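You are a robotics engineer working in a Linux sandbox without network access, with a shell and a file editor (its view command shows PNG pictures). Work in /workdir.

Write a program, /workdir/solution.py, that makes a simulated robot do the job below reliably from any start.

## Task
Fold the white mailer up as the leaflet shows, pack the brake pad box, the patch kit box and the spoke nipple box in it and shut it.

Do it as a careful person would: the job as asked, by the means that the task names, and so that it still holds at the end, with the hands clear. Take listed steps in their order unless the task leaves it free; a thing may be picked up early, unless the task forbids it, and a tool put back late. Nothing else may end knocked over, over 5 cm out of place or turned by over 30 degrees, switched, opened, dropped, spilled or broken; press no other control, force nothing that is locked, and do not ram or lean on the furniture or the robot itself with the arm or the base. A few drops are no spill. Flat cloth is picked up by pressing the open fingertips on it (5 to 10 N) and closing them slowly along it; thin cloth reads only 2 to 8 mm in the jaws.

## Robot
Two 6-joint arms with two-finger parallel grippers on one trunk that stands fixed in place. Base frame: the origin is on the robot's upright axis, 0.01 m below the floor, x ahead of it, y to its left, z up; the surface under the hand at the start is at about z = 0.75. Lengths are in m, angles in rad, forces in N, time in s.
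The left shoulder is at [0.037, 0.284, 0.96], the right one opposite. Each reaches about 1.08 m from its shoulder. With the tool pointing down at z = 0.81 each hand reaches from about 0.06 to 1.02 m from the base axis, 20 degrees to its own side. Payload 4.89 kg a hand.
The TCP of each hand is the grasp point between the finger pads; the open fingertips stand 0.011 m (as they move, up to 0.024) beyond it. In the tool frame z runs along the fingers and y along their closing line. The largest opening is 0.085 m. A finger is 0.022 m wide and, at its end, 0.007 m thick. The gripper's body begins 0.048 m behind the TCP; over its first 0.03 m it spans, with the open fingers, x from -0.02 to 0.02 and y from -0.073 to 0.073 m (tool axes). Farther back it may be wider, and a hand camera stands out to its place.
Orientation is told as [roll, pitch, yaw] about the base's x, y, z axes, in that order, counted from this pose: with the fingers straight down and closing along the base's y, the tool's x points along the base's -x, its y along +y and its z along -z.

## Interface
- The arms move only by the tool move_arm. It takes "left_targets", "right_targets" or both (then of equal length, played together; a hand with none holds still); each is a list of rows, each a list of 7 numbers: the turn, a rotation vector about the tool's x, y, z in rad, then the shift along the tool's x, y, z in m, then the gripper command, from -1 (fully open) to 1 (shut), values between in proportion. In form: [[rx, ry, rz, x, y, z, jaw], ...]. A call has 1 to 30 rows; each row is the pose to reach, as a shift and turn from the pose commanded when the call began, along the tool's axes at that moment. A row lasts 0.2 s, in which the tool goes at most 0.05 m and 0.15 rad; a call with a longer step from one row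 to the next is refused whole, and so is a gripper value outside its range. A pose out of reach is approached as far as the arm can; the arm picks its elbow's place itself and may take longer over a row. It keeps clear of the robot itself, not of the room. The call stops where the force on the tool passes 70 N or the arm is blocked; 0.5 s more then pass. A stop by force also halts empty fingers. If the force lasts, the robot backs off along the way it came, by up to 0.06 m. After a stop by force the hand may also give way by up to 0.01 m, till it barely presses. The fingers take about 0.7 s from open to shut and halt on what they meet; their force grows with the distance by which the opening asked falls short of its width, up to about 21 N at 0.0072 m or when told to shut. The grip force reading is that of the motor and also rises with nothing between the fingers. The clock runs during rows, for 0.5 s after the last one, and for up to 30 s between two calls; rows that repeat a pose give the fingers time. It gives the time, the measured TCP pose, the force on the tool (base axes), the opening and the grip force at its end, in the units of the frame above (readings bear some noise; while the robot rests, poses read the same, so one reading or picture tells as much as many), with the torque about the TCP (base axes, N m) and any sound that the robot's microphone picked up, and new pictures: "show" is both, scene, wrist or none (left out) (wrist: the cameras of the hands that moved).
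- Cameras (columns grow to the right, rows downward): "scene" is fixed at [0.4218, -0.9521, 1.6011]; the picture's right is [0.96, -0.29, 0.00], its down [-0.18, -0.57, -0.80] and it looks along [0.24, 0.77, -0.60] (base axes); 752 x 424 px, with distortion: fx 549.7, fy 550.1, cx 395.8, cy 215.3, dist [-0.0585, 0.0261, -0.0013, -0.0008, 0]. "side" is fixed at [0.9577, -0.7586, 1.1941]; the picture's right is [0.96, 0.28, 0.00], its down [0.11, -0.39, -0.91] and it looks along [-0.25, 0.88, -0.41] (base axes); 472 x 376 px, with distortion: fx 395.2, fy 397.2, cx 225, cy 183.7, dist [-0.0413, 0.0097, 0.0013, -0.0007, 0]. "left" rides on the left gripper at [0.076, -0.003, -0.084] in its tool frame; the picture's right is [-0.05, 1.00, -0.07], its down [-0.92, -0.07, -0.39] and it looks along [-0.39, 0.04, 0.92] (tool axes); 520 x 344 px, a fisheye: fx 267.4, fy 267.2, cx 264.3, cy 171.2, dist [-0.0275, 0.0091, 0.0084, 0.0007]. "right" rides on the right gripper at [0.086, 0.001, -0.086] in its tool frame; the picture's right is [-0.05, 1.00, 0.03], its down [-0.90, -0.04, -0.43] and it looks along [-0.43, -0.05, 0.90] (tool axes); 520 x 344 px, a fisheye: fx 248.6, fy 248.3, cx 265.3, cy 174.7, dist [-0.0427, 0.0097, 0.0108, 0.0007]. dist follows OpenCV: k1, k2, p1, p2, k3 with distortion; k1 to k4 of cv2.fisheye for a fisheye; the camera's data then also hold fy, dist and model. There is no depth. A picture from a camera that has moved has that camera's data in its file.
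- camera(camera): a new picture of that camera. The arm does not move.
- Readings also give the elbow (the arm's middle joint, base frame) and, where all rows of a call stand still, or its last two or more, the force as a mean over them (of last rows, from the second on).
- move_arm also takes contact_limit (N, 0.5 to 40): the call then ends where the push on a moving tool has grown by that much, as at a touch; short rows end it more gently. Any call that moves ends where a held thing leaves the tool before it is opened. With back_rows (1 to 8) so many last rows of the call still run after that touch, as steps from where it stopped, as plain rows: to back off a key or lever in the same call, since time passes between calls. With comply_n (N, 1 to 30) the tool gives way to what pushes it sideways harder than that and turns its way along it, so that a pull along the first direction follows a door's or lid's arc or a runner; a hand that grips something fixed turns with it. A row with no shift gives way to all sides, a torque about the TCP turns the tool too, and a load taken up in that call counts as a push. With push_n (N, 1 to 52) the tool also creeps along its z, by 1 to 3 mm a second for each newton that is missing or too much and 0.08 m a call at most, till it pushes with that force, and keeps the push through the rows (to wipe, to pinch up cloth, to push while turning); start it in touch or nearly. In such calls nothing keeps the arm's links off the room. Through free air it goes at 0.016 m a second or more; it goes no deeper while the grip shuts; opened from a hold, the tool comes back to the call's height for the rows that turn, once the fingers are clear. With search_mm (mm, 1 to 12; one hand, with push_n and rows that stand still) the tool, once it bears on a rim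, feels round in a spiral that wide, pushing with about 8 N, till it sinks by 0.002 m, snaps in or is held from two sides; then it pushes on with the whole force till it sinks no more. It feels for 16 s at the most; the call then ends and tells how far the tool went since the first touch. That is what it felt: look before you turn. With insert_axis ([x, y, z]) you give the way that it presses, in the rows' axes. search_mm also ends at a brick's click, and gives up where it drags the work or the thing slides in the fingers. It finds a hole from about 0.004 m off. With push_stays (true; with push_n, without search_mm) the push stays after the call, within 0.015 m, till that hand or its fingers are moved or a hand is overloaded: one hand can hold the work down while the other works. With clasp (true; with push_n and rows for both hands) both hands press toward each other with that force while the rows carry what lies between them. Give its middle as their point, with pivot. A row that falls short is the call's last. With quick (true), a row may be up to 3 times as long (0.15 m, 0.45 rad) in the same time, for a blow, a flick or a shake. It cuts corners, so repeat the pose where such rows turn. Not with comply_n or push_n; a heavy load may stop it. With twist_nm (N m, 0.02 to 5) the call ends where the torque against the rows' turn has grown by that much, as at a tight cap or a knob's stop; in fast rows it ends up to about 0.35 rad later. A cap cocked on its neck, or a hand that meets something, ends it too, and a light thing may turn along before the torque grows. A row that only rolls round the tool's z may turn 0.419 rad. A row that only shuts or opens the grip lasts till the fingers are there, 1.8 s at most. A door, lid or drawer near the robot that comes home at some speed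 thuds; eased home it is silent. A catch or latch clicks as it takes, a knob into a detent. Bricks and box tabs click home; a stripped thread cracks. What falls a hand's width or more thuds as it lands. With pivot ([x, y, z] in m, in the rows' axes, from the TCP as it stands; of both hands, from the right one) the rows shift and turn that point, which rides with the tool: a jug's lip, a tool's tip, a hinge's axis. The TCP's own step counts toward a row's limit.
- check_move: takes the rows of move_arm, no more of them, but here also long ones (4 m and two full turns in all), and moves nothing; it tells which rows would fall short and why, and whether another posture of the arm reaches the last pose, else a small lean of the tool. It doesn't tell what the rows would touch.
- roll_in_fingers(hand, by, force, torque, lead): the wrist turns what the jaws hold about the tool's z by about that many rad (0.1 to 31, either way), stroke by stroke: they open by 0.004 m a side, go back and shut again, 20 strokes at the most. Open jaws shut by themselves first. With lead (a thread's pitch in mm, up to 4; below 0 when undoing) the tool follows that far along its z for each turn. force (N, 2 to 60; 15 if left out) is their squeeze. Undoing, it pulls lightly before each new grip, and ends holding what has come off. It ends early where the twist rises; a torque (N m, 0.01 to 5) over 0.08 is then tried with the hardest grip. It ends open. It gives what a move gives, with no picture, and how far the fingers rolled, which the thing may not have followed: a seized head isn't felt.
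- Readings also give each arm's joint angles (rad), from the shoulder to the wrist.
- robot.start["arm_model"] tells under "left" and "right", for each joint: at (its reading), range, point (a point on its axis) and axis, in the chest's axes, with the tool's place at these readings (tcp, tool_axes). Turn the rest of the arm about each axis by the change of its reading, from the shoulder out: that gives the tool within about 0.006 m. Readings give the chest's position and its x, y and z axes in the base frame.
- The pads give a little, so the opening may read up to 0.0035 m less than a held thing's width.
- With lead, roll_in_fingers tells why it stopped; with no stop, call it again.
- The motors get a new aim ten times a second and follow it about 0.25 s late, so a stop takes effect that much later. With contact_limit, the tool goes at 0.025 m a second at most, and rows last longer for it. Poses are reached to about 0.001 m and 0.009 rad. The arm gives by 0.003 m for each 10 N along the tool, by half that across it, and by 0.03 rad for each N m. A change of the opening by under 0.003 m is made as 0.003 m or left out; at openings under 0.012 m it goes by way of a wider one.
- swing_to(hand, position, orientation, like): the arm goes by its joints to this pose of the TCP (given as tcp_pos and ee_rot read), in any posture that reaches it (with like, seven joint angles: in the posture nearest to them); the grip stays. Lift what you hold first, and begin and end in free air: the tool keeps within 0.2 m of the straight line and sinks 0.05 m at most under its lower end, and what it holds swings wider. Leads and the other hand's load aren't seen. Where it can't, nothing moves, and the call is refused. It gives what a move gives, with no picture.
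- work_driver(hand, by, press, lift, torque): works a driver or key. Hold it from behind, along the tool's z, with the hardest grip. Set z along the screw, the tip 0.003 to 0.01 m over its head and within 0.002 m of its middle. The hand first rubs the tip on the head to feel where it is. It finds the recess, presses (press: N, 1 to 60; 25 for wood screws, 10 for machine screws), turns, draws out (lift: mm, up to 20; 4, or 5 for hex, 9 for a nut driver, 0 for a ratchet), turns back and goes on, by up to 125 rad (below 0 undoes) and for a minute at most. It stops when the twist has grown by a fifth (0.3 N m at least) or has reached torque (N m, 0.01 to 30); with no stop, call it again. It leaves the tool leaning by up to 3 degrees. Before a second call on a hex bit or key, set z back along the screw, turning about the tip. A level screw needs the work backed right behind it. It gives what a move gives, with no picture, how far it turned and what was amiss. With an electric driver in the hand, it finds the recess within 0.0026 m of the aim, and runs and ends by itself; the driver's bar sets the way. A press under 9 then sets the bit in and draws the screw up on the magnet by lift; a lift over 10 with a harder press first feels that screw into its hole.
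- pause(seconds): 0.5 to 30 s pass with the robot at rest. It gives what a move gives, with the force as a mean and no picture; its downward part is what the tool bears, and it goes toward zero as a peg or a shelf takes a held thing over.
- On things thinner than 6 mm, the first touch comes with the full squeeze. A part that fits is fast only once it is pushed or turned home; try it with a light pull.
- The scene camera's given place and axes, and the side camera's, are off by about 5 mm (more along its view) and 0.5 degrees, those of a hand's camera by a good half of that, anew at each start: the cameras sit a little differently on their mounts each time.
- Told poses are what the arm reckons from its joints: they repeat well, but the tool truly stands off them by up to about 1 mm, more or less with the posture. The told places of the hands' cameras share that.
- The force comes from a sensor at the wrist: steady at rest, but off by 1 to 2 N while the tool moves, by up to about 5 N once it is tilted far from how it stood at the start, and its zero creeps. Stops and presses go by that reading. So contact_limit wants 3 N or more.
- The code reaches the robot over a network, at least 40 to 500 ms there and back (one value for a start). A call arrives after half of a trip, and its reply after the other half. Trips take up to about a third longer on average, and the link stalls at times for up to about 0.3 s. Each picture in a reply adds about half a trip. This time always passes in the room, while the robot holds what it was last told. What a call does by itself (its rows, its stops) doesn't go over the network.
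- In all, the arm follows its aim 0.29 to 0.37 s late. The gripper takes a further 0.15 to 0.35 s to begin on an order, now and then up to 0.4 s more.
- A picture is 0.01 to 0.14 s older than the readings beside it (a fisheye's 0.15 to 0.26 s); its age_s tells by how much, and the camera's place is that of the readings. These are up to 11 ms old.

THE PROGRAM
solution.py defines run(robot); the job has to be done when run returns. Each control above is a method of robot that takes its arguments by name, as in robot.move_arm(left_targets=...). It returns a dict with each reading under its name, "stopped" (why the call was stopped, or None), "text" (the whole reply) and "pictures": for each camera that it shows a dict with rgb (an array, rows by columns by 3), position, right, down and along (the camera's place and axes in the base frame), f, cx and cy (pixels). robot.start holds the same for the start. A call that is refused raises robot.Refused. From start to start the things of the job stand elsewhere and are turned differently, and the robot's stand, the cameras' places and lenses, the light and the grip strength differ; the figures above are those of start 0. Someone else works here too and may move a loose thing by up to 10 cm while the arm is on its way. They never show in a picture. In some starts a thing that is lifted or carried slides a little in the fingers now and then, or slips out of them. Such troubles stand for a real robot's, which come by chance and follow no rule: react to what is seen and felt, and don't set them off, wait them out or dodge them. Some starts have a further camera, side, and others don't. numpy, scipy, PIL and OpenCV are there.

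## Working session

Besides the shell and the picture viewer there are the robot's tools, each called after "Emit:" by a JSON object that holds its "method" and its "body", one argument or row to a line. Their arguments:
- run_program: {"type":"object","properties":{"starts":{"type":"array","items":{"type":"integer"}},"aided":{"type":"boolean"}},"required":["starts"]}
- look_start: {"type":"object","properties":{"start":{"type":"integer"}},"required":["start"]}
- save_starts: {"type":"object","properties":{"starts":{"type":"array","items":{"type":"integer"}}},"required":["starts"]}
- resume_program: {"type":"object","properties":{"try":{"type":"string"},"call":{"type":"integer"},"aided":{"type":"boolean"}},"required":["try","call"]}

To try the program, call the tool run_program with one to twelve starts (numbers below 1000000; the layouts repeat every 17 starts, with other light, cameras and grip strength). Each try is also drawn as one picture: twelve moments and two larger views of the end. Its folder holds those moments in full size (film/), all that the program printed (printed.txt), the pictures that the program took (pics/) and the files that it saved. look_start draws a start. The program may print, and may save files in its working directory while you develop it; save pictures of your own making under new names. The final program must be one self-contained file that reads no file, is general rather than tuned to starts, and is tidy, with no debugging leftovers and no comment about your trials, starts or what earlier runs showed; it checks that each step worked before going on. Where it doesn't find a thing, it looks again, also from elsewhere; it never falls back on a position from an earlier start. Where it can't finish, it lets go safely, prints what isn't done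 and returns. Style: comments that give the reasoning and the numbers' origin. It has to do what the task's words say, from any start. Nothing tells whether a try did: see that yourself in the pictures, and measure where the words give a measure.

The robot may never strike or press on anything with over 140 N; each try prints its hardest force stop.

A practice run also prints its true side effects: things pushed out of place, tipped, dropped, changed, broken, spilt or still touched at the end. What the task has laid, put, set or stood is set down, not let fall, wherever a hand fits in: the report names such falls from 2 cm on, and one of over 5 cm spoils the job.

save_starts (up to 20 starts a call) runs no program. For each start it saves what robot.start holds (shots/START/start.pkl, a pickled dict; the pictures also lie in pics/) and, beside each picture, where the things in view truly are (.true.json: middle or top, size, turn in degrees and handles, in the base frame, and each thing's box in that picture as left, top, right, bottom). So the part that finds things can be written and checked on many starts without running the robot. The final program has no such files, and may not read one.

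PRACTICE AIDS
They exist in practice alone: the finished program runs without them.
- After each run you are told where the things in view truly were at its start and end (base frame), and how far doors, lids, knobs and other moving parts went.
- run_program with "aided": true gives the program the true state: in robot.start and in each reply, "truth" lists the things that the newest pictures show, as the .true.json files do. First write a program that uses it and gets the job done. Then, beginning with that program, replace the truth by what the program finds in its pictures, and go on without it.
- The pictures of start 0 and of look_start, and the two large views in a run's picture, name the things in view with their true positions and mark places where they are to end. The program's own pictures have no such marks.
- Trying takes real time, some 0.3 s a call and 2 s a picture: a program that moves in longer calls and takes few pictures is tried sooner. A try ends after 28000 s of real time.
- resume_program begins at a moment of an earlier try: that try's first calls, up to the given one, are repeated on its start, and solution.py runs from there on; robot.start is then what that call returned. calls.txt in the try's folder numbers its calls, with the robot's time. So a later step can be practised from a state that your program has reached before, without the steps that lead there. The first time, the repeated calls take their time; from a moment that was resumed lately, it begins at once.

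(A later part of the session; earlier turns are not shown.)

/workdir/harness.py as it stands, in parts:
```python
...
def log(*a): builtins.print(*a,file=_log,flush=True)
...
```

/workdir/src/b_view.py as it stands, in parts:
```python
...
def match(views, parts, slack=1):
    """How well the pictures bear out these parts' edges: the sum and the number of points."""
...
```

Emit:
{"method": "run_program", "body": {
  "starts": [0,10,7,9,6,14],
  "aided": true
}}

```text
start 0: the program ran to its end; ended at 789 s after 387 calls; force stops 0; side effects: none; picture: runs/032_start0/film.png
truly, at the start (base frame, m): white mailer middle [0.609, 0.014, 0.751], turned -75.0 degrees; brake pad box middle [0.556, 0.347, 0.758], turned 41.0 degrees; white mailer inside top [0.613, 0.015, 0.753], turned -75.0 degrees; patch kit box middle [0.716, -0.285, 0.757], turned -100.0 degrees; spoke nipple box middle [0.855, -0.164, 0.758], turned -88.0 degrees; white mailer left wall top middle [0.568, 0.171, 0.751], turned to 0.0 degrees (shut 90.0, open 0.0); white mailer left inner wall middle [0.559, 0.205, 0.751], turned to 0.0 degrees (shut 90.0, open 0.0); white mailer left outer wall middle [0.577, 0.136, 0.751], turned to -0.0 degrees (shut 90.0, open 0.0); white mailer left back ear middle [0.665, 0.148, 0.751], turned to 0.0 degrees (shut 90.0, open 0.0); white mailer left front ear middle [0.495, 0.103, 0.751], turned to -0.0 degrees (shut 90.0, open 0.0); white mailer left lid wing middle [0.753, 0.162, 0.751], turned to 0.0 degrees (shut 90.0, open 0.0); white mailer back wall middle [0.695, 0.037, 0.751], turned to -0.0 degrees (shut 90.0, open 0.0); white mailer front wall middle [0.523, -0.008, 0.751], turned to -0.0 degrees (shut 90.0, open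 0.0); white mailer right inner wall middle [0.659, -0.176, 0.751], turned to 0.0 degrees (shut 90.0, open 0.0); white mailer lid middle [0.78, 0.059, 0.751], turned to -0.0 degrees (shut 90.0, open 0.0); white mailer right wall top middle [0.65, -0.142, 0.751], turned to 0.0 degrees (shut 90.0, open 0.0)
truly, at the end (base frame, m): white mailer middle [0.599, 0.024, 0.751], turned -68.0 degrees; brake pad box middle [0.579, 0.07, 0.761], turned 22.0 degrees; white mailer inside top [0.603, 0.026, 0.753], turned -68.0 degrees; patch kit box middle [0.621, -0.031, 0.76], turned -163.0 degrees; spoke nipple box middle [0.609, 0.014, 0.761], turned -168.0 degrees; white mailer left wall top middle [0.565, 0.108, 0.816], turned to 88.8 degrees (shut 90.0, open 0.0); white mailer left lid wing middle [0.566, 0.098, 0.8], turned to 93.0 degrees (shut 90.0, open 0.0); white mailer right wall top middle [0.633, -0.059, 0.816], turned to 90.6 degrees (shut 90.0, open 0.0); white mailer left outer wall middle [0.563, 0.111, 0.784], turned to 89.6 degrees (shut 90.0, open 0.0); white mailer left inner wall middle [0.566, 0.104, 0.784], turned to 90.6 degrees (shut 90.0, open 0.0); white mailer left back ear middle [0.593, 0.12, 0.782], turned to 89.5 degrees (shut 90.0, open 0.0); white mailer left front ear middle [0.535, 0.096, 0.783], turned to 89.5 degrees (shut 90.0, open 0.0); white mailer right lid wing middle [0.627, -0.051, 0.8], turned to 94.2 degrees (shut 90.0, open 0.0); white mailer right front ear middle [0.604, -0.071, 0.783], turned to 89.5 degrees (shut 90.0, open 0.0); white mailer right outer wall middle [0.635, -0.062, 0.784], turned to 89.6 degrees (shut 90.0, open 0.0); white mailer right inner wall middle [0.632, -0.055, 0.784], turned to 88.7 degrees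 (shut 90.0, open 0.0)
truly, parts that move: white mailer left wall top turns from 90 (shut) to 0 (open) degrees: 0 at the start, 0 to 93 on the way, 88.8 at the end; white mailer left inner wall turns from 90 (shut) to 0 (open) degrees: 0 at the start, 0 to 103.1 on the way, 90.6 at the end; white mailer left outer wall turns from 90 (shut) to 0 (open) degrees: -0 at the start, -0 to 90.4 on the way, 89.6 at the end; white mailer left back ear turns from 90 (shut) to 0 (open) degrees: 0 at the start, -27 to 155.1 on the way, 89.5 at the end; white mailer left front ear turns from 90 (shut) to 0 (open) degrees: -0 at the start, -12.3 to 163.6 on the way, 89.5 at the end; white mailer left lid wing turns from 90 (shut) to 0 (open) degrees: 0 at the start, -1 to 170 on the way, 93 at the end; white mailer back wall turns from 90 (shut) to 0 (open) degrees: -0 at the start, -0 to 92.4 on the way, 90.9 at the end; white mailer front wall turns from 90 (shut) to 0 (open) degrees: -0 at the start, -0 to 142.3 on the way, 89.2 at the end
Stopped, because the lid doesn't stay shut. Not done: shutting it

start 10: the program ran to its end; ended at 216 s after 86 calls; force stops 0; side effects: none; picture: runs/032_start10/film.png
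truly, at the start (base frame, m): white mailer middle [0.377, 0.022, 0.742], turned -54.0 degrees; brake pad box middle [0.361, 0.431, 0.749], turned -29.0 degrees; white mailer inside top [0.38, 0.024, 0.744], turned -54.0 degrees; patch kit box middle [0.435, -0.257, 0.749], turned -90.0 degrees; spoke nipple box middle [0.528, -0.222, 0.749], turned -95.0 degrees; white mailer tuck flap middle [0.588, 0.174, 0.742], turned to -0.0 degrees (shut 90.0, open 0.0); white mailer left lid wing middle [0.458, 0.211, 0.742], turned to 0.0 degrees (shut 90.0, open 0.0); white mailer lid middle [0.52, 0.125, 0.742], turned to -0.0 degrees (shut 90.0, open 0.0); orange t-shirt middle [0.664, -0.486, 0.771], its own corners (two of the hem, then the upper outer ends) [[0.586, -0.468, 0.742], [0.654, -0.515, 0.745], [0.655, -0.572, 0.742], [0.606, -0.399, 0.742]], the middle of its top edge [0.763, -0.507, 0.75], 18% lying open; white mailer left back ear middle [0.381, 0.167, 0.742], turned to 0.0 degrees (shut 90.0, open 0.0); white mailer back wall middle [0.449, 0.074, 0.742], turned to -0.0 degrees (shut 90.0, open 0.0); white mailer right lid wing middle [0.582, 0.04, 0.742], turned to 0.0 degrees (shut 90.0, open 0.0); white mailer right inner wall middle [0.492, -0.138, 0.742], turned to 0.0 degrees (shut 90.0, open 0.0); white mailer right wall top middle [0.472, -0.109, 0.742], turned to 0.0 degrees (shut 90.0, open 0.0); white mailer right back ear middle [0.515, -0.02, 0.742], turned to 0.0 degrees (shut 90.0, open 0.0); mailer leaflet middle [0.832, 0.045, 0.873], turned -102.0 degrees
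truly, at the end (base frame, m): white mailer middle [0.384, 0.023, 0.742], turned -55.0 degrees; brake pad box middle [0.361, 0.431, 0.749], turned -29.0 degrees; white mailer inside top [0.388, 0.026, 0.744], turned -55.0 degrees; patch kit box middle [0.435, -0.257, 0.749], turned -90.0 degrees; spoke nipple box middle [0.528, -0.222, 0.749], turned -95.0 degrees; white mailer right front ear middle [0.4, -0.106, 0.773], turned to -5.3 degrees (shut 90.0, open 0.0); white mailer right lid wing middle [0.508, -0.02, 0.86], turned to -0.0 degrees (shut 90.0, open 0.0); white mailer front wall middle [0.336, -0.01, 0.774], turned to 85.8 degrees (shut 90.0, open 0.0); white mailer right outer wall middle [0.457, -0.08, 0.742], turned to 0.1 degrees (shut 90.0, open 0.0); white mailer left lid wing middle [0.386, 0.154, 0.86], turned to 0.1 degrees (shut 90.0, open 0.0); white mailer right wall top middle [0.477, -0.109, 0.742], turned to -0.2 degrees (shut 90.0, open 0.0); white mailer right back ear middle [0.504, -0.033, 0.772], turned to -12.8 degrees (shut 90.0, open 0.0); white mailer lid middle [0.447, 0.067, 0.86], turned to -6.1 degrees (shut 90.0, open 0.0); white mailer right inner wall middle [0.497, -0.138, 0.742], turned to 0.2 degrees (shut 90.0, open 0.0); white mailer back wall middle [0.434, 0.058, 0.775], turned to 83.1 degrees (shut 90.0, open 0.0); white mailer tuck flap middle [0.463, 0.078, 0.942], turned to -0.0 degrees (shut 90.0, open 0.0)
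truly, parts that move: white mailer tuck flap turns from 90 (shut) to 0 (open) degrees: -0 at the start, -0 to -0 on the way, -0 at the end; white mailer left lid wing turns from 90 (shut) to 0 (open) degrees: 0 at the start, -0.8 to 5.1 on the way, 0.1 at the end; white mailer lid turns from 90 (shut) to 0 (open) degrees: -0 at the start, -57.6 to 13.4 on the way, -6.1 at the end; white mailer left back ear turns from 90 (shut) to 0 (open) degrees: 0 at the start, -27.9 to 0 on the way, -12.8 at the end; white mailer back wall turns from 90 (shut) to 0 (open) degrees: -0 at the start, -0 to 86.5 on the way, 83.1 at the end; white mailer right lid wing turns from 90 (shut) to 0 (open) degrees: 0 at the start, 0 to 0 on the way, -0 at the end; white mailer right inner wall turns from 90 (shut) to 0 (open) degrees: 0 at the start, 0 to 0.8 on the way, 0.2 at the end; white mailer right wall top turns from 90 (shut) to 0 (open) degrees: 0 at the start, -0.2 to 0.4 on the way, -0.2 at the end
Stopped, because the left arm doesn't reach. Not done: folding it, packing it, shutting it

start 7: the program ran to its end; ended at 508 s after 214 calls; force stops 0; side effects: none; picture: runs/032_start7/film.png
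truly, at the start (base frame, m): white mailer middle [0.395, -0.101, 0.744], turned -58.0 degrees; brake pad box middle [0.42, 0.211, 0.75], turned -86.0 degrees; white mailer inside top [0.398, -0.099, 0.745], turned -58.0 degrees; patch kit box middle [0.381, -0.386, 0.751], turned -85.0 degrees; spoke nipple box middle [0.473, -0.386, 0.75], turned -131.0 degrees; white mailer tuck flap middle [0.615, 0.037, 0.744], turned to -0.0 degrees (shut 90.0, open 0.0); white mailer lid middle [0.544, -0.008, 0.744], turned to -0.0 degrees (shut 90.0, open 0.0); white mailer left lid wing middle [0.488, 0.082, 0.744], turned to 0.0 degrees (shut 90.0, open 0.0); white mailer right lid wing middle [0.601, -0.098, 0.744], turned to 0.0 degrees (shut 90.0, open 0.0); white mailer back wall middle [0.47, -0.054, 0.744], turned to -0.0 degrees (shut 90.0, open 0.0); white mailer left back ear middle [0.408, 0.043, 0.744], turned to 0.0 degrees (shut 90.0, open 0.0); white mailer right inner wall middle [0.499, -0.268, 0.744], turned to 0.0 degrees (shut 90.0, open 0.0); white mailer right wall top middle [0.48, -0.238, 0.744], turned to 0.0 degrees (shut 90.0, open 0.0); white mailer right front ear middle [0.381, -0.245, 0.744], turned to -0.0 degrees (shut 90.0, open 0.0); white mailer right back ear middle [0.53, -0.152, 0.744], turned to 0.0 degrees (shut 90.0, open 0.0); white mailer right outer wall middle [0.461, -0.208, 0.744], turned to -0.0 degrees (shut 90.0, open 0.0)
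truly, at the end (base frame, m): white mailer middle [0.4, -0.099, 0.744], turned -60.0 degrees; brake pad box middle [0.42, 0.211, 0.75], turned -86.0 degrees; white mailer inside top [0.404, -0.097, 0.745], turned -60.0 degrees; patch kit box middle [0.381, -0.386, 0.751], turned -85.0 degrees; spoke nipple box middle [0.473, -0.386, 0.75], turned -131.0 degrees; white mailer left lid wing middle [0.403, 0.025, 0.864], turned to 1.1 degrees (shut 90.0, open 0.0); white mailer left wall top middle [0.355, -0.02, 0.809], turned to 92.5 degrees (shut 90.0, open 0.0); white mailer left front ear middle [0.328, -0.036, 0.775], turned to 89.5 degrees (shut 90.0, open 0.0); white mailer left outer wall middle [0.353, -0.018, 0.777], turned to 89.6 degrees (shut 90.0, open 0.0); white mailer left inner wall middle [0.357, -0.024, 0.777], turned to 86.8 degrees (shut 90.0, open 0.0); white mailer tuck flap middle [0.465, -0.061, 0.946], turned to -0.0 degrees (shut 90.0, open 0.0); white mailer left back ear middle [0.383, -0.005, 0.775], turned to 89.5 degrees (shut 90.0, open 0.0); white mailer lid middle [0.456, -0.066, 0.863], turned to -6.7 degrees (shut 90.0, open 0.0); white mailer right lid wing middle [0.509, -0.158, 0.864], turned to 0.1 degrees (shut 90.0, open 0.0); white mailer front wall middle [0.351, -0.127, 0.776], turned to 90.2 degrees (shut 90.0, open 0.0); white mailer right wall top middle [0.445, -0.177, 0.809], turned to 88.1 degrees (shut 90.0, open 0.0)
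truly, parts that move: white mailer tuck flap turns from 90 (shut) to 0 (open) degrees: -0 at the start, -0 to -0 on the way, -0 at the end; white mailer lid turns from 90 (shut) to 0 (open) degrees: -0 at the start, -56.9 to 12.7 on the way, -6.7 at the end; white mailer left lid wing turns from 90 (shut) to 0 (open) degrees: 0 at the start, 0 to 1.1 on the way, 1.1 at the end; white mailer right lid wing turns from 90 (shut) to 0 (open) degrees: 0 at the start, -0.5 to 5.7 on the way, 0.1 at the end; white mailer back wall turns from 90 (shut) to 0 (open) degrees: -0 at the start, -0 to 92.4 on the way, 89.3 at the end; white mailer left back ear turns from 90 (shut) to 0 (open) degrees: 0 at the start, -26.6 to 153.9 on the way, 89.5 at the end; white mailer right inner wall turns from 90 (shut) to 0 (open) degrees: 0 at the start, -1 to 108.2 on the way, 91.2 at the end; white mailer right wall top turns from 90 (shut) to 0 (open) degrees: 0 at the start, 0 to 98.7 on the way, 88.1 at the end
Stopped, because the left arm met something on its way. Not done: packing it, shutting it

start 9: the program ran to its end; ended at 253 s after 102 calls; force stops 2, the hardest at 70 N; side effects: none; picture: runs/032_start9/film.png
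truly, at the start (base frame, m): white mailer middle [0.372, -0.033, 0.742], turned -94.0 degrees; brake pad box middle [0.349, 0.379, 0.749], turned 102.0 degrees; white mailer inside top [0.376, -0.033, 0.744], turned -94.0 degrees; patch kit box middle [0.448, -0.253, 0.749], turned -88.0 degrees; spoke nipple box middle [0.556, -0.275, 0.749], turned -67.0 degrees; white mailer left lid wing middle [0.556, 0.059, 0.742], turned to 0.0 degrees (shut 90.0, open 0.0); white mailer left back ear middle [0.468, 0.075, 0.742], turned to 0.0 degrees (shut 90.0, open 0.0); white mailer left inner wall middle [0.387, 0.164, 0.742], turned to 0.0 degrees (shut 90.0, open 0.0); white mailer left wall top middle [0.385, 0.129, 0.742], turned to 0.0 degrees (shut 90.0, open 0.0); orange t-shirt middle [0.665, -0.503, 0.771], its own corners (two of the hem, then the upper outer ends) [[0.586, -0.488, 0.743], [0.656, -0.532, 0.746], [0.659, -0.589, 0.742], [0.603, -0.418, 0.742]], the middle of its top edge [0.765, -0.52, 0.75], 18% lying open; white mailer left outer wall middle [0.382, 0.093, 0.742], turned to -0.0 degrees (shut 90.0, open 0.0); white mailer right lid wing middle [0.54, -0.152, 0.742], turned to 0.0 degrees (shut 90.0, open 0.0); mailer leaflet middle [0.816, 0.109, 0.874], turned -100.0 degrees; white mailer lid middle [0.548, -0.047, 0.742], turned to -0.0 degrees (shut 90.0, open 0.0); white mailer back wall middle [0.461, -0.04, 0.742], turned to -0.0 degrees (shut 90.0, open 0.0); white mailer right back ear middle [0.45, -0.154, 0.742], turned to 0.0 degrees (shut 90.0, open 0.0)
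truly, at the end (base frame, m): white mailer middle [0.374, -0.033, 0.742], turned -95.0 degrees; brake pad box middle [0.349, 0.379, 0.749], turned 102.0 degrees; white mailer inside top [0.378, -0.033, 0.744], turned -95.0 degrees; patch kit box middle [0.448, -0.253, 0.749], turned -88.0 degrees; spoke nipple box middle [0.556, -0.275, 0.749], turned -67.0 degrees; white mailer left front ear middle [0.35, 0.058, 0.774], turned to 93.0 degrees (shut 90.0, open 0.0); white mailer left back ear middle [0.42, 0.055, 0.778], turned to 86.5 degrees (shut 90.0, open 0.0); white mailer front wall middle [0.317, -0.028, 0.775], turned to 88.8 degrees (shut 90.0, open 0.0); white mailer left lid wing middle [0.468, 0.065, 0.859], turned to -0.0 degrees (shut 90.0, open 0.0); white mailer left outer wall middle [0.385, 0.093, 0.743], turned to 0.1 degrees (shut 90.0, open 0.0); white mailer left wall top middle [0.388, 0.128, 0.743], turned to -0.2 degrees (shut 90.0, open 0.0); white mailer lid middle [0.459, -0.04, 0.859], turned to -5.6 degrees (shut 90.0, open 0.0); white mailer left inner wall middle [0.391, 0.163, 0.743], turned to 0.2 degrees (shut 90.0, open 0.0); white mailer back wall middle [0.437, -0.038, 0.775], turned to 78.7 degrees (shut 90.0, open 0.0); white mailer tuck flap middle [0.483, -0.042, 0.939], turned to -0.0 degrees (shut 90.0, open 0.0); white mailer right front ear middle [0.302, -0.142, 0.774], turned to -13.2 degrees (shut 90.0, open 0.0)
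truly, parts that move: white mailer left lid wing turns from 90 (shut) to 0 (open) degrees: 0 at the start, 0 to 0 on the way, -0 at the end; white mailer left back ear turns from 90 (shut) to 0 (open) degrees: 0 at the start, -37.7 to 156.3 on the way, 86.5 at the end; white mailer left inner wall turns from 90 (shut) to 0 (open) degrees: 0 at the start, 0 to 0.3 on the way, 0.2 at the end; white mailer left wall top turns from 90 (shut) to 0 (open) degrees: 0 at the start, -0.2 to 0 on the way, -0.2 at the end; white mailer left outer wall turns from 90 (shut) to 0 (open) degrees: -0 at the start, -0.2 to 0.1 on the way, 0.1 at the end; white mailer right lid wing turns from 90 (shut) to 0 (open) degrees: 0 at the start, -0.1 to 4.7 on the way, 0 at the end; white mailer lid turns from 90 (shut) to 0 (open) degrees: -0 at the start, -59.4 to 13.2 on the way, -5.6 at the end; white mailer back wall turns from 90 (shut) to 0 (open) degrees: -0 at the start, -0 to 88.5 on the way, 78.7 at the end
Stopped, because the right arm met something on its way. Not done: folding it, packing it, shutting it

start 6: the program ran to its end; ended at 314 s after 122 calls; force stops 0; side effects: none; picture: runs/032_start6/film.png
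truly, at the start (base frame, m): white mailer middle [0.734, 0.07, 0.74], turned -107.0 degrees; brake pad box middle [0.689, 0.392, 0.747], turned -142.0 degrees; white mailer inside top [0.738, 0.069, 0.742], turned -107.0 degrees; patch kit box middle [0.754, -0.305, 0.747], turned -79.0 degrees; spoke nipple box middle [0.828, -0.284, 0.747], turned -69.0 degrees; white mailer front wall middle [0.649, 0.096, 0.74], turned to 0.0 degrees (shut 90.0, open 0.0); white mailer left front ear middle [0.684, 0.206, 0.74], turned to -0.0 degrees (shut 90.0, open 0.0); white mailer right front ear middle [0.617, -0.014, 0.74], turned to -0.0 degrees (shut 90.0, open 0.0); white mailer left outer wall middle [0.771, 0.191, 0.74], turned to -0.0 degrees (shut 90.0, open 0.0); white mailer left wall top middle [0.781, 0.225, 0.74], turned to 0.0 degrees (shut 90.0, open 0.0); white mailer right inner wall middle [0.677, -0.118, 0.74], turned to 0.0 degrees (shut 90.0, open 0.0); white mailer left inner wall middle [0.791, 0.259, 0.74], turned to 0.0 degrees (shut 90.0, open 0.0); white mailer right wall top middle [0.687, -0.085, 0.74], turned to 0.0 degrees (shut 90.0, open 0.0); white mailer right outer wall middle [0.698, -0.05, 0.74], turned to -0.0 degrees (shut 90.0, open 0.0); white mailer left back ear middle [0.852, 0.155, 0.74], turned to 0.0 degrees (shut 90.0, open 0.0); white mailer back wall middle [0.82, 0.045, 0.74], turned to -0.0 degrees (shut 90.0, open 0.0)
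truly, at the end (base frame, m): white mailer middle [0.746, 0.073, 0.74], turned -105.0 degrees; brake pad box middle [0.689, 0.392, 0.747], turned -142.0 degrees; white mailer inside top [0.75, 0.072, 0.742], turned -105.0 degrees; patch kit box middle [0.754, -0.305, 0.747], turned -79.0 degrees; spoke nipple box middle [0.828, -0.284, 0.747], turned -69.0 degrees; white mailer back wall middle [0.827, 0.051, 0.758], turned to 32.8 degrees (shut 90.0, open 0.0); white mailer left back ear middle [0.856, 0.162, 0.757], turned to -0.0 degrees (shut 90.0, open 0.0); white mailer left outer wall middle [0.779, 0.194, 0.74], turned to 0.1 degrees (shut 90.0, open 0.0); white mailer lid middle [0.898, 0.032, 0.805], turned to 0.1 degrees (shut 90.0, open 0.0); white mailer left lid wing middle [0.926, 0.134, 0.806], turned to -0.1 degrees (shut 90.0, open 0.0); white mailer front wall middle [0.66, 0.096, 0.74], turned to 0.1 degrees (shut 90.0, open 0.0); white mailer left wall top middle [0.788, 0.229, 0.74], turned to -0.0 degrees (shut 90.0, open 0.0); white mailer left front ear middle [0.691, 0.207, 0.74], turned to 0.1 degrees (shut 90.0, open 0.0); white mailer left inner wall middle [0.797, 0.263, 0.74], turned to -0.0 degrees (shut 90.0, open 0.0); white mailer right back ear middle [0.796, -0.06, 0.757], turned to -0.0 degrees (shut 90.0, open 0.0); white mailer tuck flap middle [0.966, 0.013, 0.851], turned to -0.3 degrees (shut 90.0, open 0.0)
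truly, parts that move: white mailer front wall turns from 90 (shut) to 0 (open) degrees: 0 at the start, 0 to 0.4 on the way, 0.1 at the end; white mailer left front ear turns from 90 (shut) to 0 (open) degrees: -0 at the start, -0 to 0.1 on the way, 0.1 at the end; white mailer right front ear turns from 90 (shut) to 0 (open) degrees: -0 at the start, -0 to -0 on the way, 0 at the end; white mailer left outer wall turns from 90 (shut) to 0 (open) degrees: -0 at the start, -0 to 0.1 on the way, 0.1 at the end; white mailer left wall top turns from 90 (shut) to 0 (open) degrees: 0 at the start, 0 to 0 on the way, -0 at the end; white mailer right inner wall turns from 90 (shut) to 0 (open) degrees: 0 at the start, 0 to 0 on the way, -0 at the end; white mailer left inner wall turns from 90 (shut) to 0 (open) degrees: 0 at the start, 0 to 0 on the way, -0 at the end; white mailer right wall top turns from 90 (shut) to 0 (open) degrees: 0 at the start, 0 to 0 on the way, -0 at the end
Stopped, because lifting the front wall didn't work. Not done: folding it, packing it, shutting it

start 14: the program ran to its end; ended at 728 s after 337 calls; force stops 0; side effects: none; picture: runs/032_start14/film.png
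truly, at the start (base frame, m): white mailer middle [0.733, -0.02, 0.749], turned -94.0 degrees; brake pad box middle [0.799, 0.28, 0.757], turned 174.0 degrees; white mailer inside top [0.737, -0.02, 0.751], turned -94.0 degrees; patch kit box middle [0.801, -0.29, 0.756], turned -120.0 degrees; spoke nipple box middle [0.881, -0.245, 0.755], turned -109.0 degrees; white mailer right inner wall middle [0.719, -0.217, 0.749], turned to 0.0 degrees (shut 90.0, open 0.0); white mailer right wall top middle [0.721, -0.181, 0.749], turned to 0.0 degrees (shut 90.0, open 0.0); white mailer left front ear middle [0.654, 0.101, 0.749], turned to -0.0 degrees (shut 90.0, open 0.0); white mailer right outer wall middle [0.724, -0.146, 0.749], turned to -0.0 degrees (shut 90.0, open 0.0); white mailer right front ear middle [0.637, -0.128, 0.749], turned to -0.0 degrees (shut 90.0, open 0.0); white mailer front wall middle [0.645, -0.014, 0.749], turned to 0.0 degrees (shut 90.0, open 0.0); white mailer right back ear middle [0.812, -0.141, 0.749], turned to 0.0 degrees (shut 90.0, open 0.0); white mailer left wall top middle [0.745, 0.141, 0.749], turned to 0.0 degrees (shut 90.0, open 0.0); white mailer left outer wall middle [0.742, 0.106, 0.749], turned to -0.0 degrees (shut 90.0, open 0.0); white mailer left inner wall middle [0.748, 0.177, 0.749], turned to 0.0 degrees (shut 90.0, open 0.0); white mailer right lid wing middle [0.902, -0.139, 0.749], turned to 0.0 degrees (shut 90.0, open 0.0)
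truly, at the end (base frame, m): white mailer middle [0.737, -0.019, 0.749], turned -93.0 degrees; brake pad box middle [0.741, 0.031, 0.76], turned 177.0 degrees; white mailer inside top [0.741, -0.019, 0.751], turned -93.0 degrees; patch kit box middle [0.738, -0.067, 0.759], turned 177.0 degrees; spoke nipple box middle [0.739, -0.019, 0.758], turned 177.0 degrees; white mailer left wall top middle [0.742, 0.071, 0.814], turned to 91.0 degrees (shut 90.0, open 0.0); white mailer right wall top middle [0.732, -0.109, 0.814], turned to 92.3 degrees (shut 90.0, open 0.0); white mailer left front ear middle [0.71, 0.073, 0.781], turned to 89.5 degrees (shut 90.0, open 0.0); white mailer left outer wall middle [0.742, 0.075, 0.782], turned to 89.6 degrees (shut 90.0, open 0.0); white mailer right front ear middle [0.701, -0.107, 0.781], turned to 89.5 degrees (shut 90.0, open 0.0); white mailer right outer wall middle [0.732, -0.112, 0.782], turned to 89.6 degrees (shut 90.0, open 0.0); white mailer left lid wing middle [0.743, 0.063, 0.788], turned to 89.1 degrees (shut 90.0, open 0.0); white mailer right lid wing middle [0.734, -0.101, 0.788], turned to 89.1 degrees (shut 90.0, open 0.0); white mailer left inner wall middle [0.742, 0.067, 0.782], turned to 88.4 degrees (shut 90.0, open 0.0); white mailer right inner wall middle [0.733, -0.105, 0.782], turned to 87.1 degrees (shut 90.0, open 0.0); white mailer left back ear middle [0.773, 0.069, 0.78], turned to 89.5 degrees (shut 90.0, open 0.0)
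truly, parts that move: white mailer right inner wall turns from 90 (shut) to 0 (open) degrees: 0 at the start, 0 to 100.4 on the way, 87.1 at the end; white mailer right wall top turns from 90 (shut) to 0 (open) degrees: 0 at the start, 0 to 99.2 on the way, 92.3 at the end; white mailer left front ear turns from 90 (shut) to 0 (open) degrees: -0 at the start, -25.3 to 166.9 on the way, 89.5 at the end; white mailer right outer wall turns from 90 (shut) to 0 (open) degrees: -0 at the start, -0 to 90.4 on the way, 89.6 at the end; white mailer right front ear turns from 90 (shut) to 0 (open) degrees: -0 at the start, -25.3 to 162.1 on the way, 89.5 at the end; white mailer front wall turns from 90 (shut) to 0 (open) degrees: 0 at the start, 0 to 147.1 on the way, 89.3 at the end; white mailer right back ear turns from 90 (shut) to 0 (open) degrees: 0 at the start, -27.9 to 155.1 on the way, 89.5 at the end; white mailer left wall top turns from 90 (shut) to 0 (open) degrees: 0 at the start, -0.2 to 98.3 on the way, 91 at the end
The mailer is folded, packed and shut.
```

```bash
cd /workdir; ls -l --time-style=full-iso runs/032_*/log.txt runs/032_*/solution.py | awk '{print $7,$9}'
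```

```text
19:38:03.523985439 runs/032_start0/log.txt
19:16:15.640450839 runs/032_start0/solution.py
19:21:31.243349216 runs/032_start10/log.txt
19:16:43.335676778 runs/032_start10/solution.py
19:38:07.295391228 runs/032_start14/log.txt
19:16:20.717597300 runs/032_start14/solution.py
19:23:43.663354801 runs/032_start6/log.txt
19:16:50.327309059 runs/032_start6/solution.py
19:30:56.033024494 runs/032_start7/log.txt
19:16:17.539096717 runs/032_start7/solution.py
19:21:58.291350357 runs/032_start9/log.txt
19:16:14.271284189 runs/032_start9/solution.py
```

View /workdir/runs/032_start14/film.png

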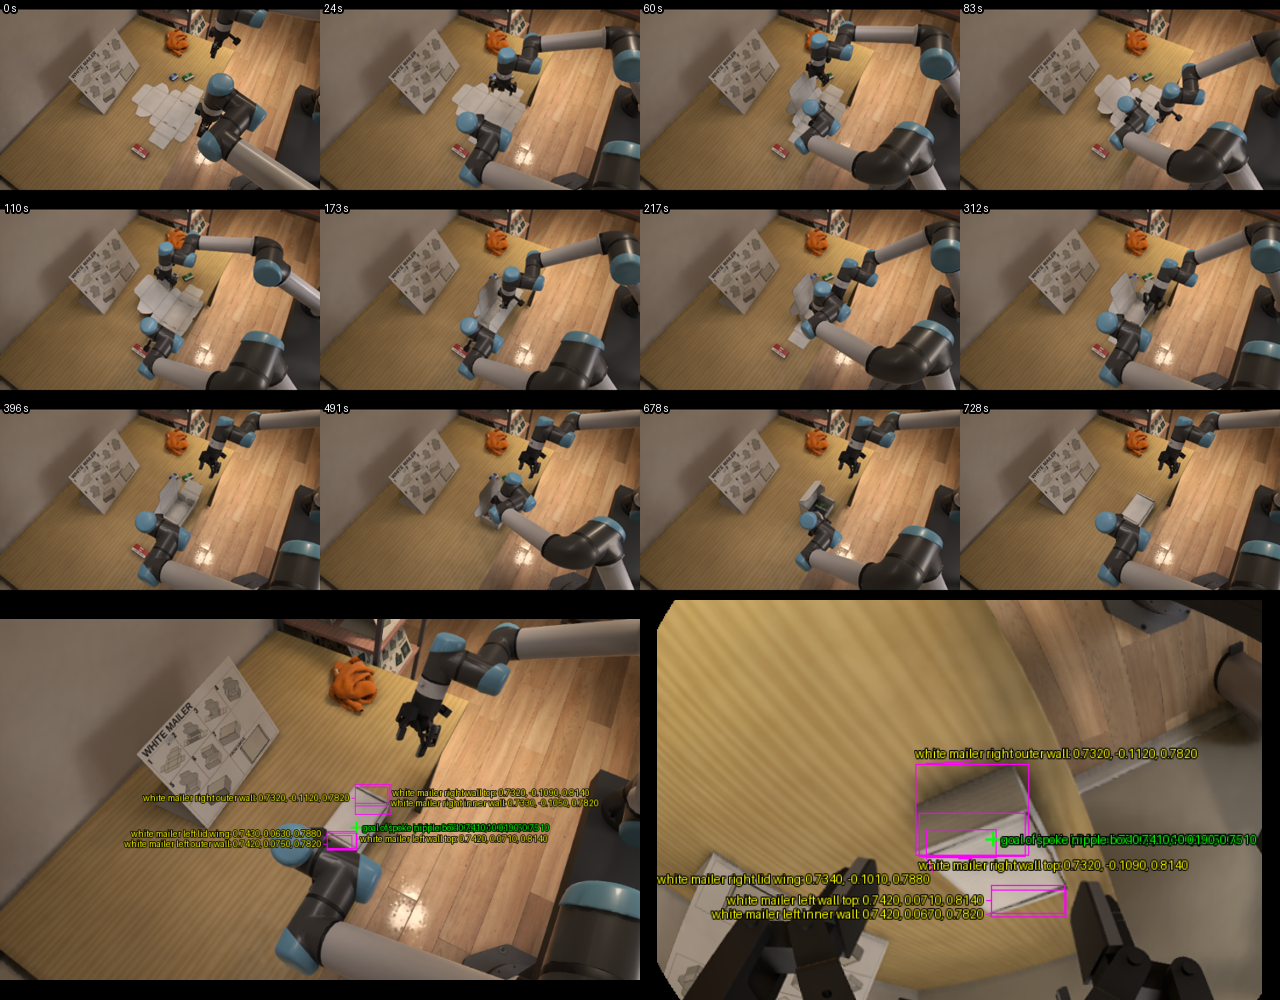

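```bash
cd /workdir && cat > lg <<'E'
#!/bin/sh
# lg run_start from [to] : log lines between call numbers, compacted
awk -v a=${2:-0} -v b=${3:-9999} 'match($0,/^\[[0-9]+/){n=substr($0,2,RLENGTH-1)+0} n>=a&&n<=b' runs/$1/log.txt | grep -v -E "^\[[0-9|]+\] (park|withdraw)[^=]*$" | sed 's/  */ /g; s/\[ /[/g; s/|[0-9]*\]/]/; s/STOP the force on the tool changed by as much/TOUCH/' | cut -c1-${W:-200}
E
chmod +x lg; ./lg 032_start0 195 | grep -v -E "squeeze|survey|pick:|inspect:[0-9]+ [lr]"
```

```text
 SPOT 197 brake [14.2 339.4 28.2 85.6 43.3] ERR[-0.2 1.2 -0.2 -0.4 0.3]
 SPOT 197 patch NONE true [33. -313.5 67.4]
 SPOT 197 spoke NONE true [194.9 -225.6 79.4]
 SPOT 201 patch [31.4 -313.5 67.9 64.2 37.9] ERR[-1.5 -0.4 0.4 -0.8 -1.1]
 SPOT 201 spoke [193.5 -228.8 80. 48.8 40.6] ERR[-0.7 -3.4 0.6 -7.2 -0.4] VISIONOFF
 SPOT 205 brake [14.1 339. 28.5 85.3 42.4] ERR[-0.3 0.8 0.1 -0.7 -0.6]
 SPOT 208 brake [14.8 339.2 28.6 86.1 42.4] ERR[0.4 1.1 0.2 0.1 -0.6]
[214] place:1092 l[3.2 0.3 90.5] F[-0.7 1.6 -1.6] g42.9/3 brake=[2 0 95]0/0 
 SPOT 215 brake [3.7 0.4 0.4 87.2 42.2] ERR[1.2 0.9 -0. 1.2 -0.8]
[216] place:1098 l[1.9 50.5 94.8] F[-0.8 -0.3 -0.6] g42.9/3 brake=[1 48 99]0/20 
[217] place:1099 l[2.4 50.1 14.4] F[-0.6 0. 0.5] g42.9/3 brake=[1 48 19]-1/19 TOUCH
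[218] release:1104 l[2.3 49.7 14.9] F[-0.4 0.1 2.4] g48.4/0 white=[2 -3 2]0/0 brake=[1 49 12]-1/0 
[219] release:1106 l[1.8 49.8 98.1] F[-0.7 -0.1 -0.1] g48.4/0 
 LOOK 221 inspect:1013 0s q0.37 d[2.5 -3.1 0. ] ERR[0. -0.7 -0.2] 
 SPOT 221 brake [-0.8 53.3 -0.1 86.4 42.3] ERR[-0.3 0.5 0.5 0.4 -0.7]
 SPOT 225 patch [30.4 -309.9 67.7 63.7 38.2] ERR[-0.6 -0.2 0.3 -1.3 -0.8]
 SPOT 228 patch [29.9 -310. 67.4 64. 38.2] ERR[-1. -0.4 0. -1. -0.8]
[234] place:1092 r[9.8 -273.5 34.8] F[0.1 0.3 -0.5] g36.7/0 patch=[22 -296 8]50/0 STOP the held thing left the tool; the comman
[235] release:1104 r[9.5 -273.6 34.5] F[-0.5 0.1 -0.5] g44.1/0 
[236] release:1106 r[9.5 -273.6 98.1] F[-0.4 0.3 -1. ] g44.1/0 
 SPOT 237 patch [21.1 -295.7 50.3 63.7 38. ] ERR[-0.8 -0.3 -0.1 -1.3 -1. ]
 SPOT 240 patch [21.6 -295.7 50.1 63.9 38.2] ERR[-0.3 -0.2 -0.3 -1.1 -0.8]
 SPOT 243 patch [21.9 -295.7 50.3 64.1 38.2] ERR[0. -0.2 -0.1 -0.9 -0.8]
[250] place:1092 r[1.1 0.1 90.7] F[-0.5 0. -0.6] g38.6/4 patch=[1 0 94]0/1 
 SPOT 251 patch [0.8 -0.8 -0.2 62.5 43.1] ERR[0.1 -0.9 -0.6 -2.5 4.1]
[252] place:1098 r[2.5 -47.8 94.9] F[-0.7 -0.2 -1.2] g38.6/4 patch=[3 -46 99]0/20 
[253] place:1099 r[1.8 -48.2 13.3] F[-0. -0.1 0.4] g38.6/4 patch=[3 -47 17]0/20 TOUCH
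[254] release:1104 r[2.4 -48.6 13.7] F[0.1 -0.5 1.7] g43.3/0 brake=[0 55 12]-1/0 patch=[3 -50 11]0/0 
[255] release:1106 r[2.2 -48.2 98.7] F[-0.2 0.2 -0.8] g43.7/0 
 LOOK 257 inspect:1013 0s q0.39 d[0. 1.6 0.1] ERR[-0.6 -0.1 -0. ] 
 SPOT 257 patch [4.5 -49.6 0.1 70.3 37.8] ERR[1.4 1.8 -0.3 5.3 -1.2] VISIONOFF
 SPOT 261 spoke [192.1 -223. 79.4 55.8 40.6] ERR[-0.5 0.9 0.1 -0.2 -0.4]
 SPOT 264 spoke [136.4 -205.2 80. 56.1 40.5] ERR[2.3 0. -0.4 0.1 -0.5]
[266] release:1104 r[192.6 -223. 32.2] F[-0.3 -0.1 -1.1] g61.6/0 spoke=[128 -203 9]80/0 
[267] release:1106 r[193. -223.6 98. ] F[-0.5 0. -1. ] g61.6/0 
 SPOT 268 spoke [128.4 -202.6 80.1 55.9 40.8] ERR[-0.1 0.8 -0.2 -0.1 -0.2]
 SPOT 271 spoke [127.8 -203.5 80.4 55.5 40.7] ERR[-0.5 -0.2 0.1 -0.5 -0.3]
 SPOT 274 spoke [127.7 -202.9 80.2 55.8 40.3] ERR[-0.7 0.4 -0.1 -0.2 -0.7]
[281] place:1092 r[0.8 0.2 90.3] F[-0.7 -0.2 -1.1] g41.0/4 spoke=[1 1 95]0/1 
 SPOT 282 spoke [2.3 0.2 -0.1 57.6 40.1] ERR[1.3 -0. -0.4 1.6 -0.9]
[283] place:1098 r[2.2 -0.6 88.1] F[-0.4 0.1 -0.8] g41.0/4 spoke=[3 -1 92]0/0 
[284] place:1099 r[2.5 -0.7 13.6] F[-0.6 0.4 1. ] g41.0/4 white=[1 1 2]0/0 spoke=[3 -1 18]0/0 TOUCH
[285] release:1104 r[2.4 -0.5 13.8] F[-0.6 0.7 1. ] g45.6/0 brake=[0 56 12]-1/0 spoke=[3 0 12]-1/0 
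[286] release:1106 r[2.2 -0.8 98. ] F[-0.6 0. -0.7] g45.6/0 
 LOOK 288 inspect:1013 0s q0.40 d[0.8 0.5 -0. ] ERR[-0. -1. 0.1] 
 SPOT 288 spoke [1.9 -0.9 -0.7 55.5 40.4] ERR[0. -0.7 -0.1 -0.5 -0.6]
[291] hold_front:714 r[-57.2 -74.3 111. ] F[-1.4 0. -0.8] g40.6/0 
[292] hold_front:715 r[-57.2 -21.6 38. ] F[-1.4 0.2 -0.7] g40.6/0 
[293] hold_front:716 r[-56.5 -21.1 38.5] F[-1.4 0.4 -0.7] g2.7/17 
[294] hold_front:717 r[-55.5 -21.4 38.5] F[-2.5 0.9 4.4] g3.1/16 
 LOOK 296 shut:1244 1s q0.32 Lid=-8 d[-0.3 1.3 -0. ] ERR[-1.4 0.3 -0.2] rbE:86/90
[297] bend_flap:1158 l[87.7 62.1 253.5] F[0.1 2.7 -1.2] g40.2/0 patch=[4 -52 11]0/0 spoke=[4 -3 12]0/0 
[298] bend_flap:1159 l[76.8 24.4 190.2] F[0.4 2.4 -0.3] g40.2/0 
[299] bend_flap:1160 l[77.3 24.2 189.2] F[0.9 2.3 -0.5] g2.7/16 B=90 
[300] bend_flap:1161 l[109.4 25.2 157.1] F[0.6 4.4 3.9] g2.7/16 Lid=-35 T=119 
[301] bend_flap:1163 l[43.3 24.9 182.5] F[0.5 3.9 1.4] g2.7/16 Lid=0 T=66 
[302] bend_flap:1164 l[43.3 24.6 181.9] F[-0.7 4.8 -1.9] g30.0/0 Lid=-7 T=63 
[303] bend_flap:1165 l[-7.5 57.4 205.1] F[-0.6 4.4 -2.7] g30.0/0 
 LOOK 305 bend_flap:1166 2s q0.32 Lid=-7 T=63 d[0.1 -0. 0.6] ERR[-1.3 0.4 0.1] rbE:86/90 rO:92/90
[306] bend_wing:1187 l[40.7 220.6 200. ] F[0.4 3.4 -1.2] g39.8/0 
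[307] bend_wing:1189 l[61.8 97.2 113.6] F[1.4 4. -0.1] g39.8/0 
[308] bend_wing:1190 l[62.3 96.5 113.8] F[2.1 3.8 -0.6] g2.7/16 
[309] bend_wing:1191 l[47.9 83.2 116.5] F[-1.2 4.6 -2.7] g3.1/16 lW=85 
[310] bend_wing:1192 l[51.7 91.5 116.2] F[0.1 4.5 0.2] g2.7/16 lW=48 white=[2 -2 2]-0/0 brake=[1 53 12]-1/0 
[311] bend_wing:1193 l[51.3 92. 115.7] F[-0.6 4.3 -2.8] g30.0/0 lW=43 
[312] bend_wing:1194 l[12.5 129.8 150.6] F[0.1 4.4 -2.5] g30.0/0 
[313] bend_wing:1195 l[74.5 126.4 113.6] F[1.3 4.4 -0.3] g42.9/0 
[314] bend_wing:1196 l[48.3 85.2 115.7] F[2. 6.3 -0.4] g42.9/0 lW=93 
[315] bend_wing:1198 l[58.1 44.7 114.6] F[1.2 5.7 -0.6] g14.0/2 lW=164 white=[2 -3 2]-1/0 patch=[3 -54 11]-1/0 spoke=[3 -5 12]-1/0 
[316] bend_wing:1200 l[45.6 44.7 116.5] F[2. 5.5 -1.3] g42.1/1 lW=135 
[317] bend_wing:1201 l[49. 123.4 157.8] F[1.2 3.5 -0.8] g41.7/0 lW=87 white=[1 0 2]-0/0 patch=[4 -51 11]-0/0 spoke=[4 -2 12]-0/0 
 LOOK 319 bend_wing:1202 2s q0.33 Lid=-8 lW=87 d[-0.3 0.3 -0.1] ERR[-1.8 0.6 -0.1] lT:86/89 rbE:86/90 rO:93/90
[320] bend_wing:1187 l[40.5 219.8 199.8] F[0.4 3.5 -1. ] g39.8/0 
[321] bend_wing:1195 l[73.1 126.2 112.1] F[1.4 4.1 -0.4] g42.9/0 
[322] bend_wing:1195 l[74.6 125.5 113.4] F[1.4 4.2 -0.3] g42.9/0 
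[323] bend_wing:1196 l[50.2 85.1 115.6] F[1.2 4.7 -0.2] g42.9/0 lW=94 
[324] bend_wing:1198 l[61.8 44.4 114.5] F[1.1 6.2 -0.1] g9.7/2 Lid=-9 lW=170 white=[2 -3 2]-1/0 patch=[3 -55 11]-1/0 spoke=[4 -4 12]-1/0 
[325] bend_wing:1200 l[46.2 44.4 116.8] F[2. 4.8 0. ] g42.5/0 lW=135 
[326] bend_wing:1201 l[51.9 124.1 158.5] F[1.4 3.8 -0.6] g42.1/0 lW=94 white=[1 -1 2]-0/0 patch=[4 -52 11]-0/0 spoke=[4 -2 12]-0/0 
 LOOK 328 bend_wing:1202 1s q0.35 Lid=-10 lW=93 d[0.7 -0.3 0.2] ERR[-1.1 0.5 0.1] lT:86/89 rbE:86/90 rO:93/90
[329] let_go:721 r[-56.7 -22.8 36.1] F[-1.6 0.3 -0.4] g34.7/0 
[330] let_go:723 r[-56.6 -48.5 85.2] F[-1.3 0.5 -0.7] g34.7/0 
 LOOK 332 shut:1249 0s q0.35 d[0.3 -1.6 -0.4] ERR[-0.7 -1.1 -0.3] lT:85/89 lI:88/90 rbE:86/90
[333] hold_front:714 l[-58. 72.1 112.1] F[0.5 3.4 -0.8] g40.6/0 
[334] hold_front:715 l[-57.4 22.9 38.2] F[0.7 3.3 -0.7] g40.6/0 
[335] hold_front:716 l[-56.7 22.6 37.7] F[0.6 3.1 -1.3] g2.7/16 brake=[-2 56 12]-1/0 spoke=[2 0 12]0/0 
[336] hold_front:717 l[-55.8 21.9 37.9] F[-0.6 3.4 4.2] g3.1/16 brake=[0 55 12]-1/0 spoke=[3 -1 12]0/0 
 LOOK 338 shut:1244 0s q0.37 Lid=-9 d[0.5 -0.1 -0.4] ERR[-0.1 -0.7 -0.3] lT:84/89 lI:87/90
[339] bend_wing:1187 r[40. -219.5 200.3] F[-1.8 0.4 -0.9] g40.2/0 
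[340] bend_wing:1189 r[63.6 -97.4 113.3] F[-2.2 -0. -0.4] g40.2/0 
[341] bend_wing:1190 r[63.9 -97.3 113.6] F[-1.7 0.4 -0.5] g3.1/16 
[342] bend_wing:1191 r[49.7 -83.3 116.9] F[-4.1 1.4 1.2] g3.1/16 rW=85 patch=[3 -51 11]-1/0 
[343] bend_wing:1192 r[53.6 -92. 116.6] F[-3.6 0.8 2.2] g3.1/16 rW=48 
[344] bend_wing:1193 r[53.6 -91.8 116. ] F[-3.2 0.5 -1.4] g30.0/0 rW=42 
[345] bend_wing:1194 r[15.9 -129.8 152.3] F[-2.6 0.7 -1.6] g30.0/0 
[346] bend_wing:1195 r[75.6 -126. 112.1] F[-2.3 -0.1 -0.6] g42.5/0 
[347] bend_wing:1196 r[50.8 -85.9 116.7] F[-1.5 -1.6 -0.1] g42.5/0 rW=91 patch=[3 -49 11]0/0 
[348] bend_wing:1198 r[60.4 -44.8 115. ] F[-2.5 -0.9 -1.2] g14.8/0 rW=163 
[349] bend_wing:1200 r[46.8 -44.6 117.4] F[-2.3 -0.6 -0.6] g42.1/0 Lid=-11 rW=135 
[350] bend_wing:1201 r[53.5 -124.3 158.9] F[-1.8 0.4 -0.6] g40.6/0 rW=87 brake=[3 52 12]-4/0 patch=[2 -53 11]-3/0 spoke=[3 -4 12]-3/0 
 LOOK 352 bend_wing:1202 1s q0.40 Lid=-10 rW=85 d[-0.3 -0.2 -0.1] ERR[-0.4 -0.9 -0.3] lO:93/90 lT:83/89 lI:86/91
[353] bend_wing:1187 r[40. -219.7 198.7] F[-1.9 0.2 -1. ] g39.8/0 
[354] bend_wing:1195 r[75.8 -125.5 111.8] F[-2.1 0.5 -1.2] g42.9/0 
[355] bend_wing:1196 r[52. -85.6 116.8] F[-1.9 -0.2 -0.6] g42.9/0 Lid=-9 rW=93 
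[356] bend_wing:1198 r[63.2 -44. 114.6] F[-2.1 -1.4 -0.1] g10.1/1 rW=170 brake=[3 54 12]-2/0 patch=[3 -51 11]-1/0 spoke=[4 -1 12]-1/0 
[357] bend_wing:1200 r[47.7 -44. 117.1] F[-2.1 -0.1 -1.6] g42.1/0 Lid=-11 rW=135 brake=[3 52 12]-2/0 spoke=[4 -3 12]-2/0 
[358] bend_wing:1201 r[55.2 -123.4 158.7] F[-1.9 0.3 -0.9] g41.3/0 rW=94 brake=[-1 50 12]-0/0 patch=[0 -59 11]-4/0 spoke=[6 -13 12]-10/0 
 LOOK 360 bend_wing:1202 1s q0.39 Lid=-8 rW=92 d[0.5 -0. 0.2] ERR[0.2 -0.6 -0.2] lO:94/90 lT:82/89 lI:85/91 rT:88/91
[361] let_go:721 l[-57. 21.7 35.7] F[0.4 2.8 -1.1] g34.7/0 
[362] let_go:723 l[-56.5 47.3 85. ] F[0.1 2.7 -1.5] g34.7/0 Lid=-8 
 LOOK 364 shut:1249 0s q0.35 d[-1.4 1.9 0.3] ERR[-1.5 1.1 -0. ] lT:82/89 lI:85/91 rT:88/91 rI:86/89
[366] pin:707 r[-0.7 -95. 132. ] F[-1.5 0.3 -0.9] g75.3/0 
[367] pin:708 r[-0.1 -96.1 71.8] F[-1.4 0.2 -0.3] g75.3/0 
[368] pin:709 r[0.8 -96. 67.5] F[-3.1 2.1 14.1] g76.4/5 
[369] close_lid:1223 l[39.3 25.2 159.7] F[-0.3 0.6 -0.4] g85.0/0 
[370] close_lid:1224 l[-50.2 23.9 127.3] F[0.4 0.7 3.1] g86.2/1 Lid=50 
[371] close_lid:1226 l[-33.6 24.6 123.6] F[-0.7 1. 2. ] g52.3/0 
[372] close_lid:1228 l[-10.8 24.4 107.5] F[-2.2 0.7 6.2] g55.8/4 T=107 white=[3 -2 2]-1/0 brake=[2 49 12]-1/0 spoke=[8 -14 12]-11/0 
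[373] close_lid:1229 l[-23.1 25. 83.5] F[-0.8 1.4 0.3] g51.9/0 Lid=69 T=104 
[375] close_lid:1230 l[-53.4 24.6 97.8] F[-0.8 0.6 1.4] g51.9/0 Lid=65 white=[-14 5 2]13/0 brake=[-26 54 12]12/0 patch=[-2 -52 11]8/0 spoke=[-6 -6 12]3/0 
[376] close_lid:1231 l[-58.3 25.2 77.9] F[-1. 3.4 2. ] g51.9/0 Lid=81 T=97 white=[-15 9 2]12/0 brake=[-26 58 12]11/0 patch=[-4 -49 11]7/0 spoke=[-7 -3 12]1/0 TOUCH
[378] close_lid:1233 l[-58. 24.9 97.6] F[-0.2 0.6 -0.9] g51.9/0 white=[-17 14 2]9/0 brake=[-26 63 12]9/0 patch=[-8 -44 11]4/0 spoke=[-10 2 12]-1/0 
[379] close_lid:1234 l[-58.2 24.8 147.4] F[-0.2 0.6 -1.1] g51.9/0 
[380] let_go:723 r[0.1 -119.4 96.7] F[-1.4 0.3 -0.6] g74.9/0 
 LOOK 383 shut:1256 1s q0.44 Lid=83 T=84 d[-21.3 10.4 9.4] ERR[-1.6 0. -0. ] lT:82/89 lI:85/91 rT:88/91 rI:86/89
```

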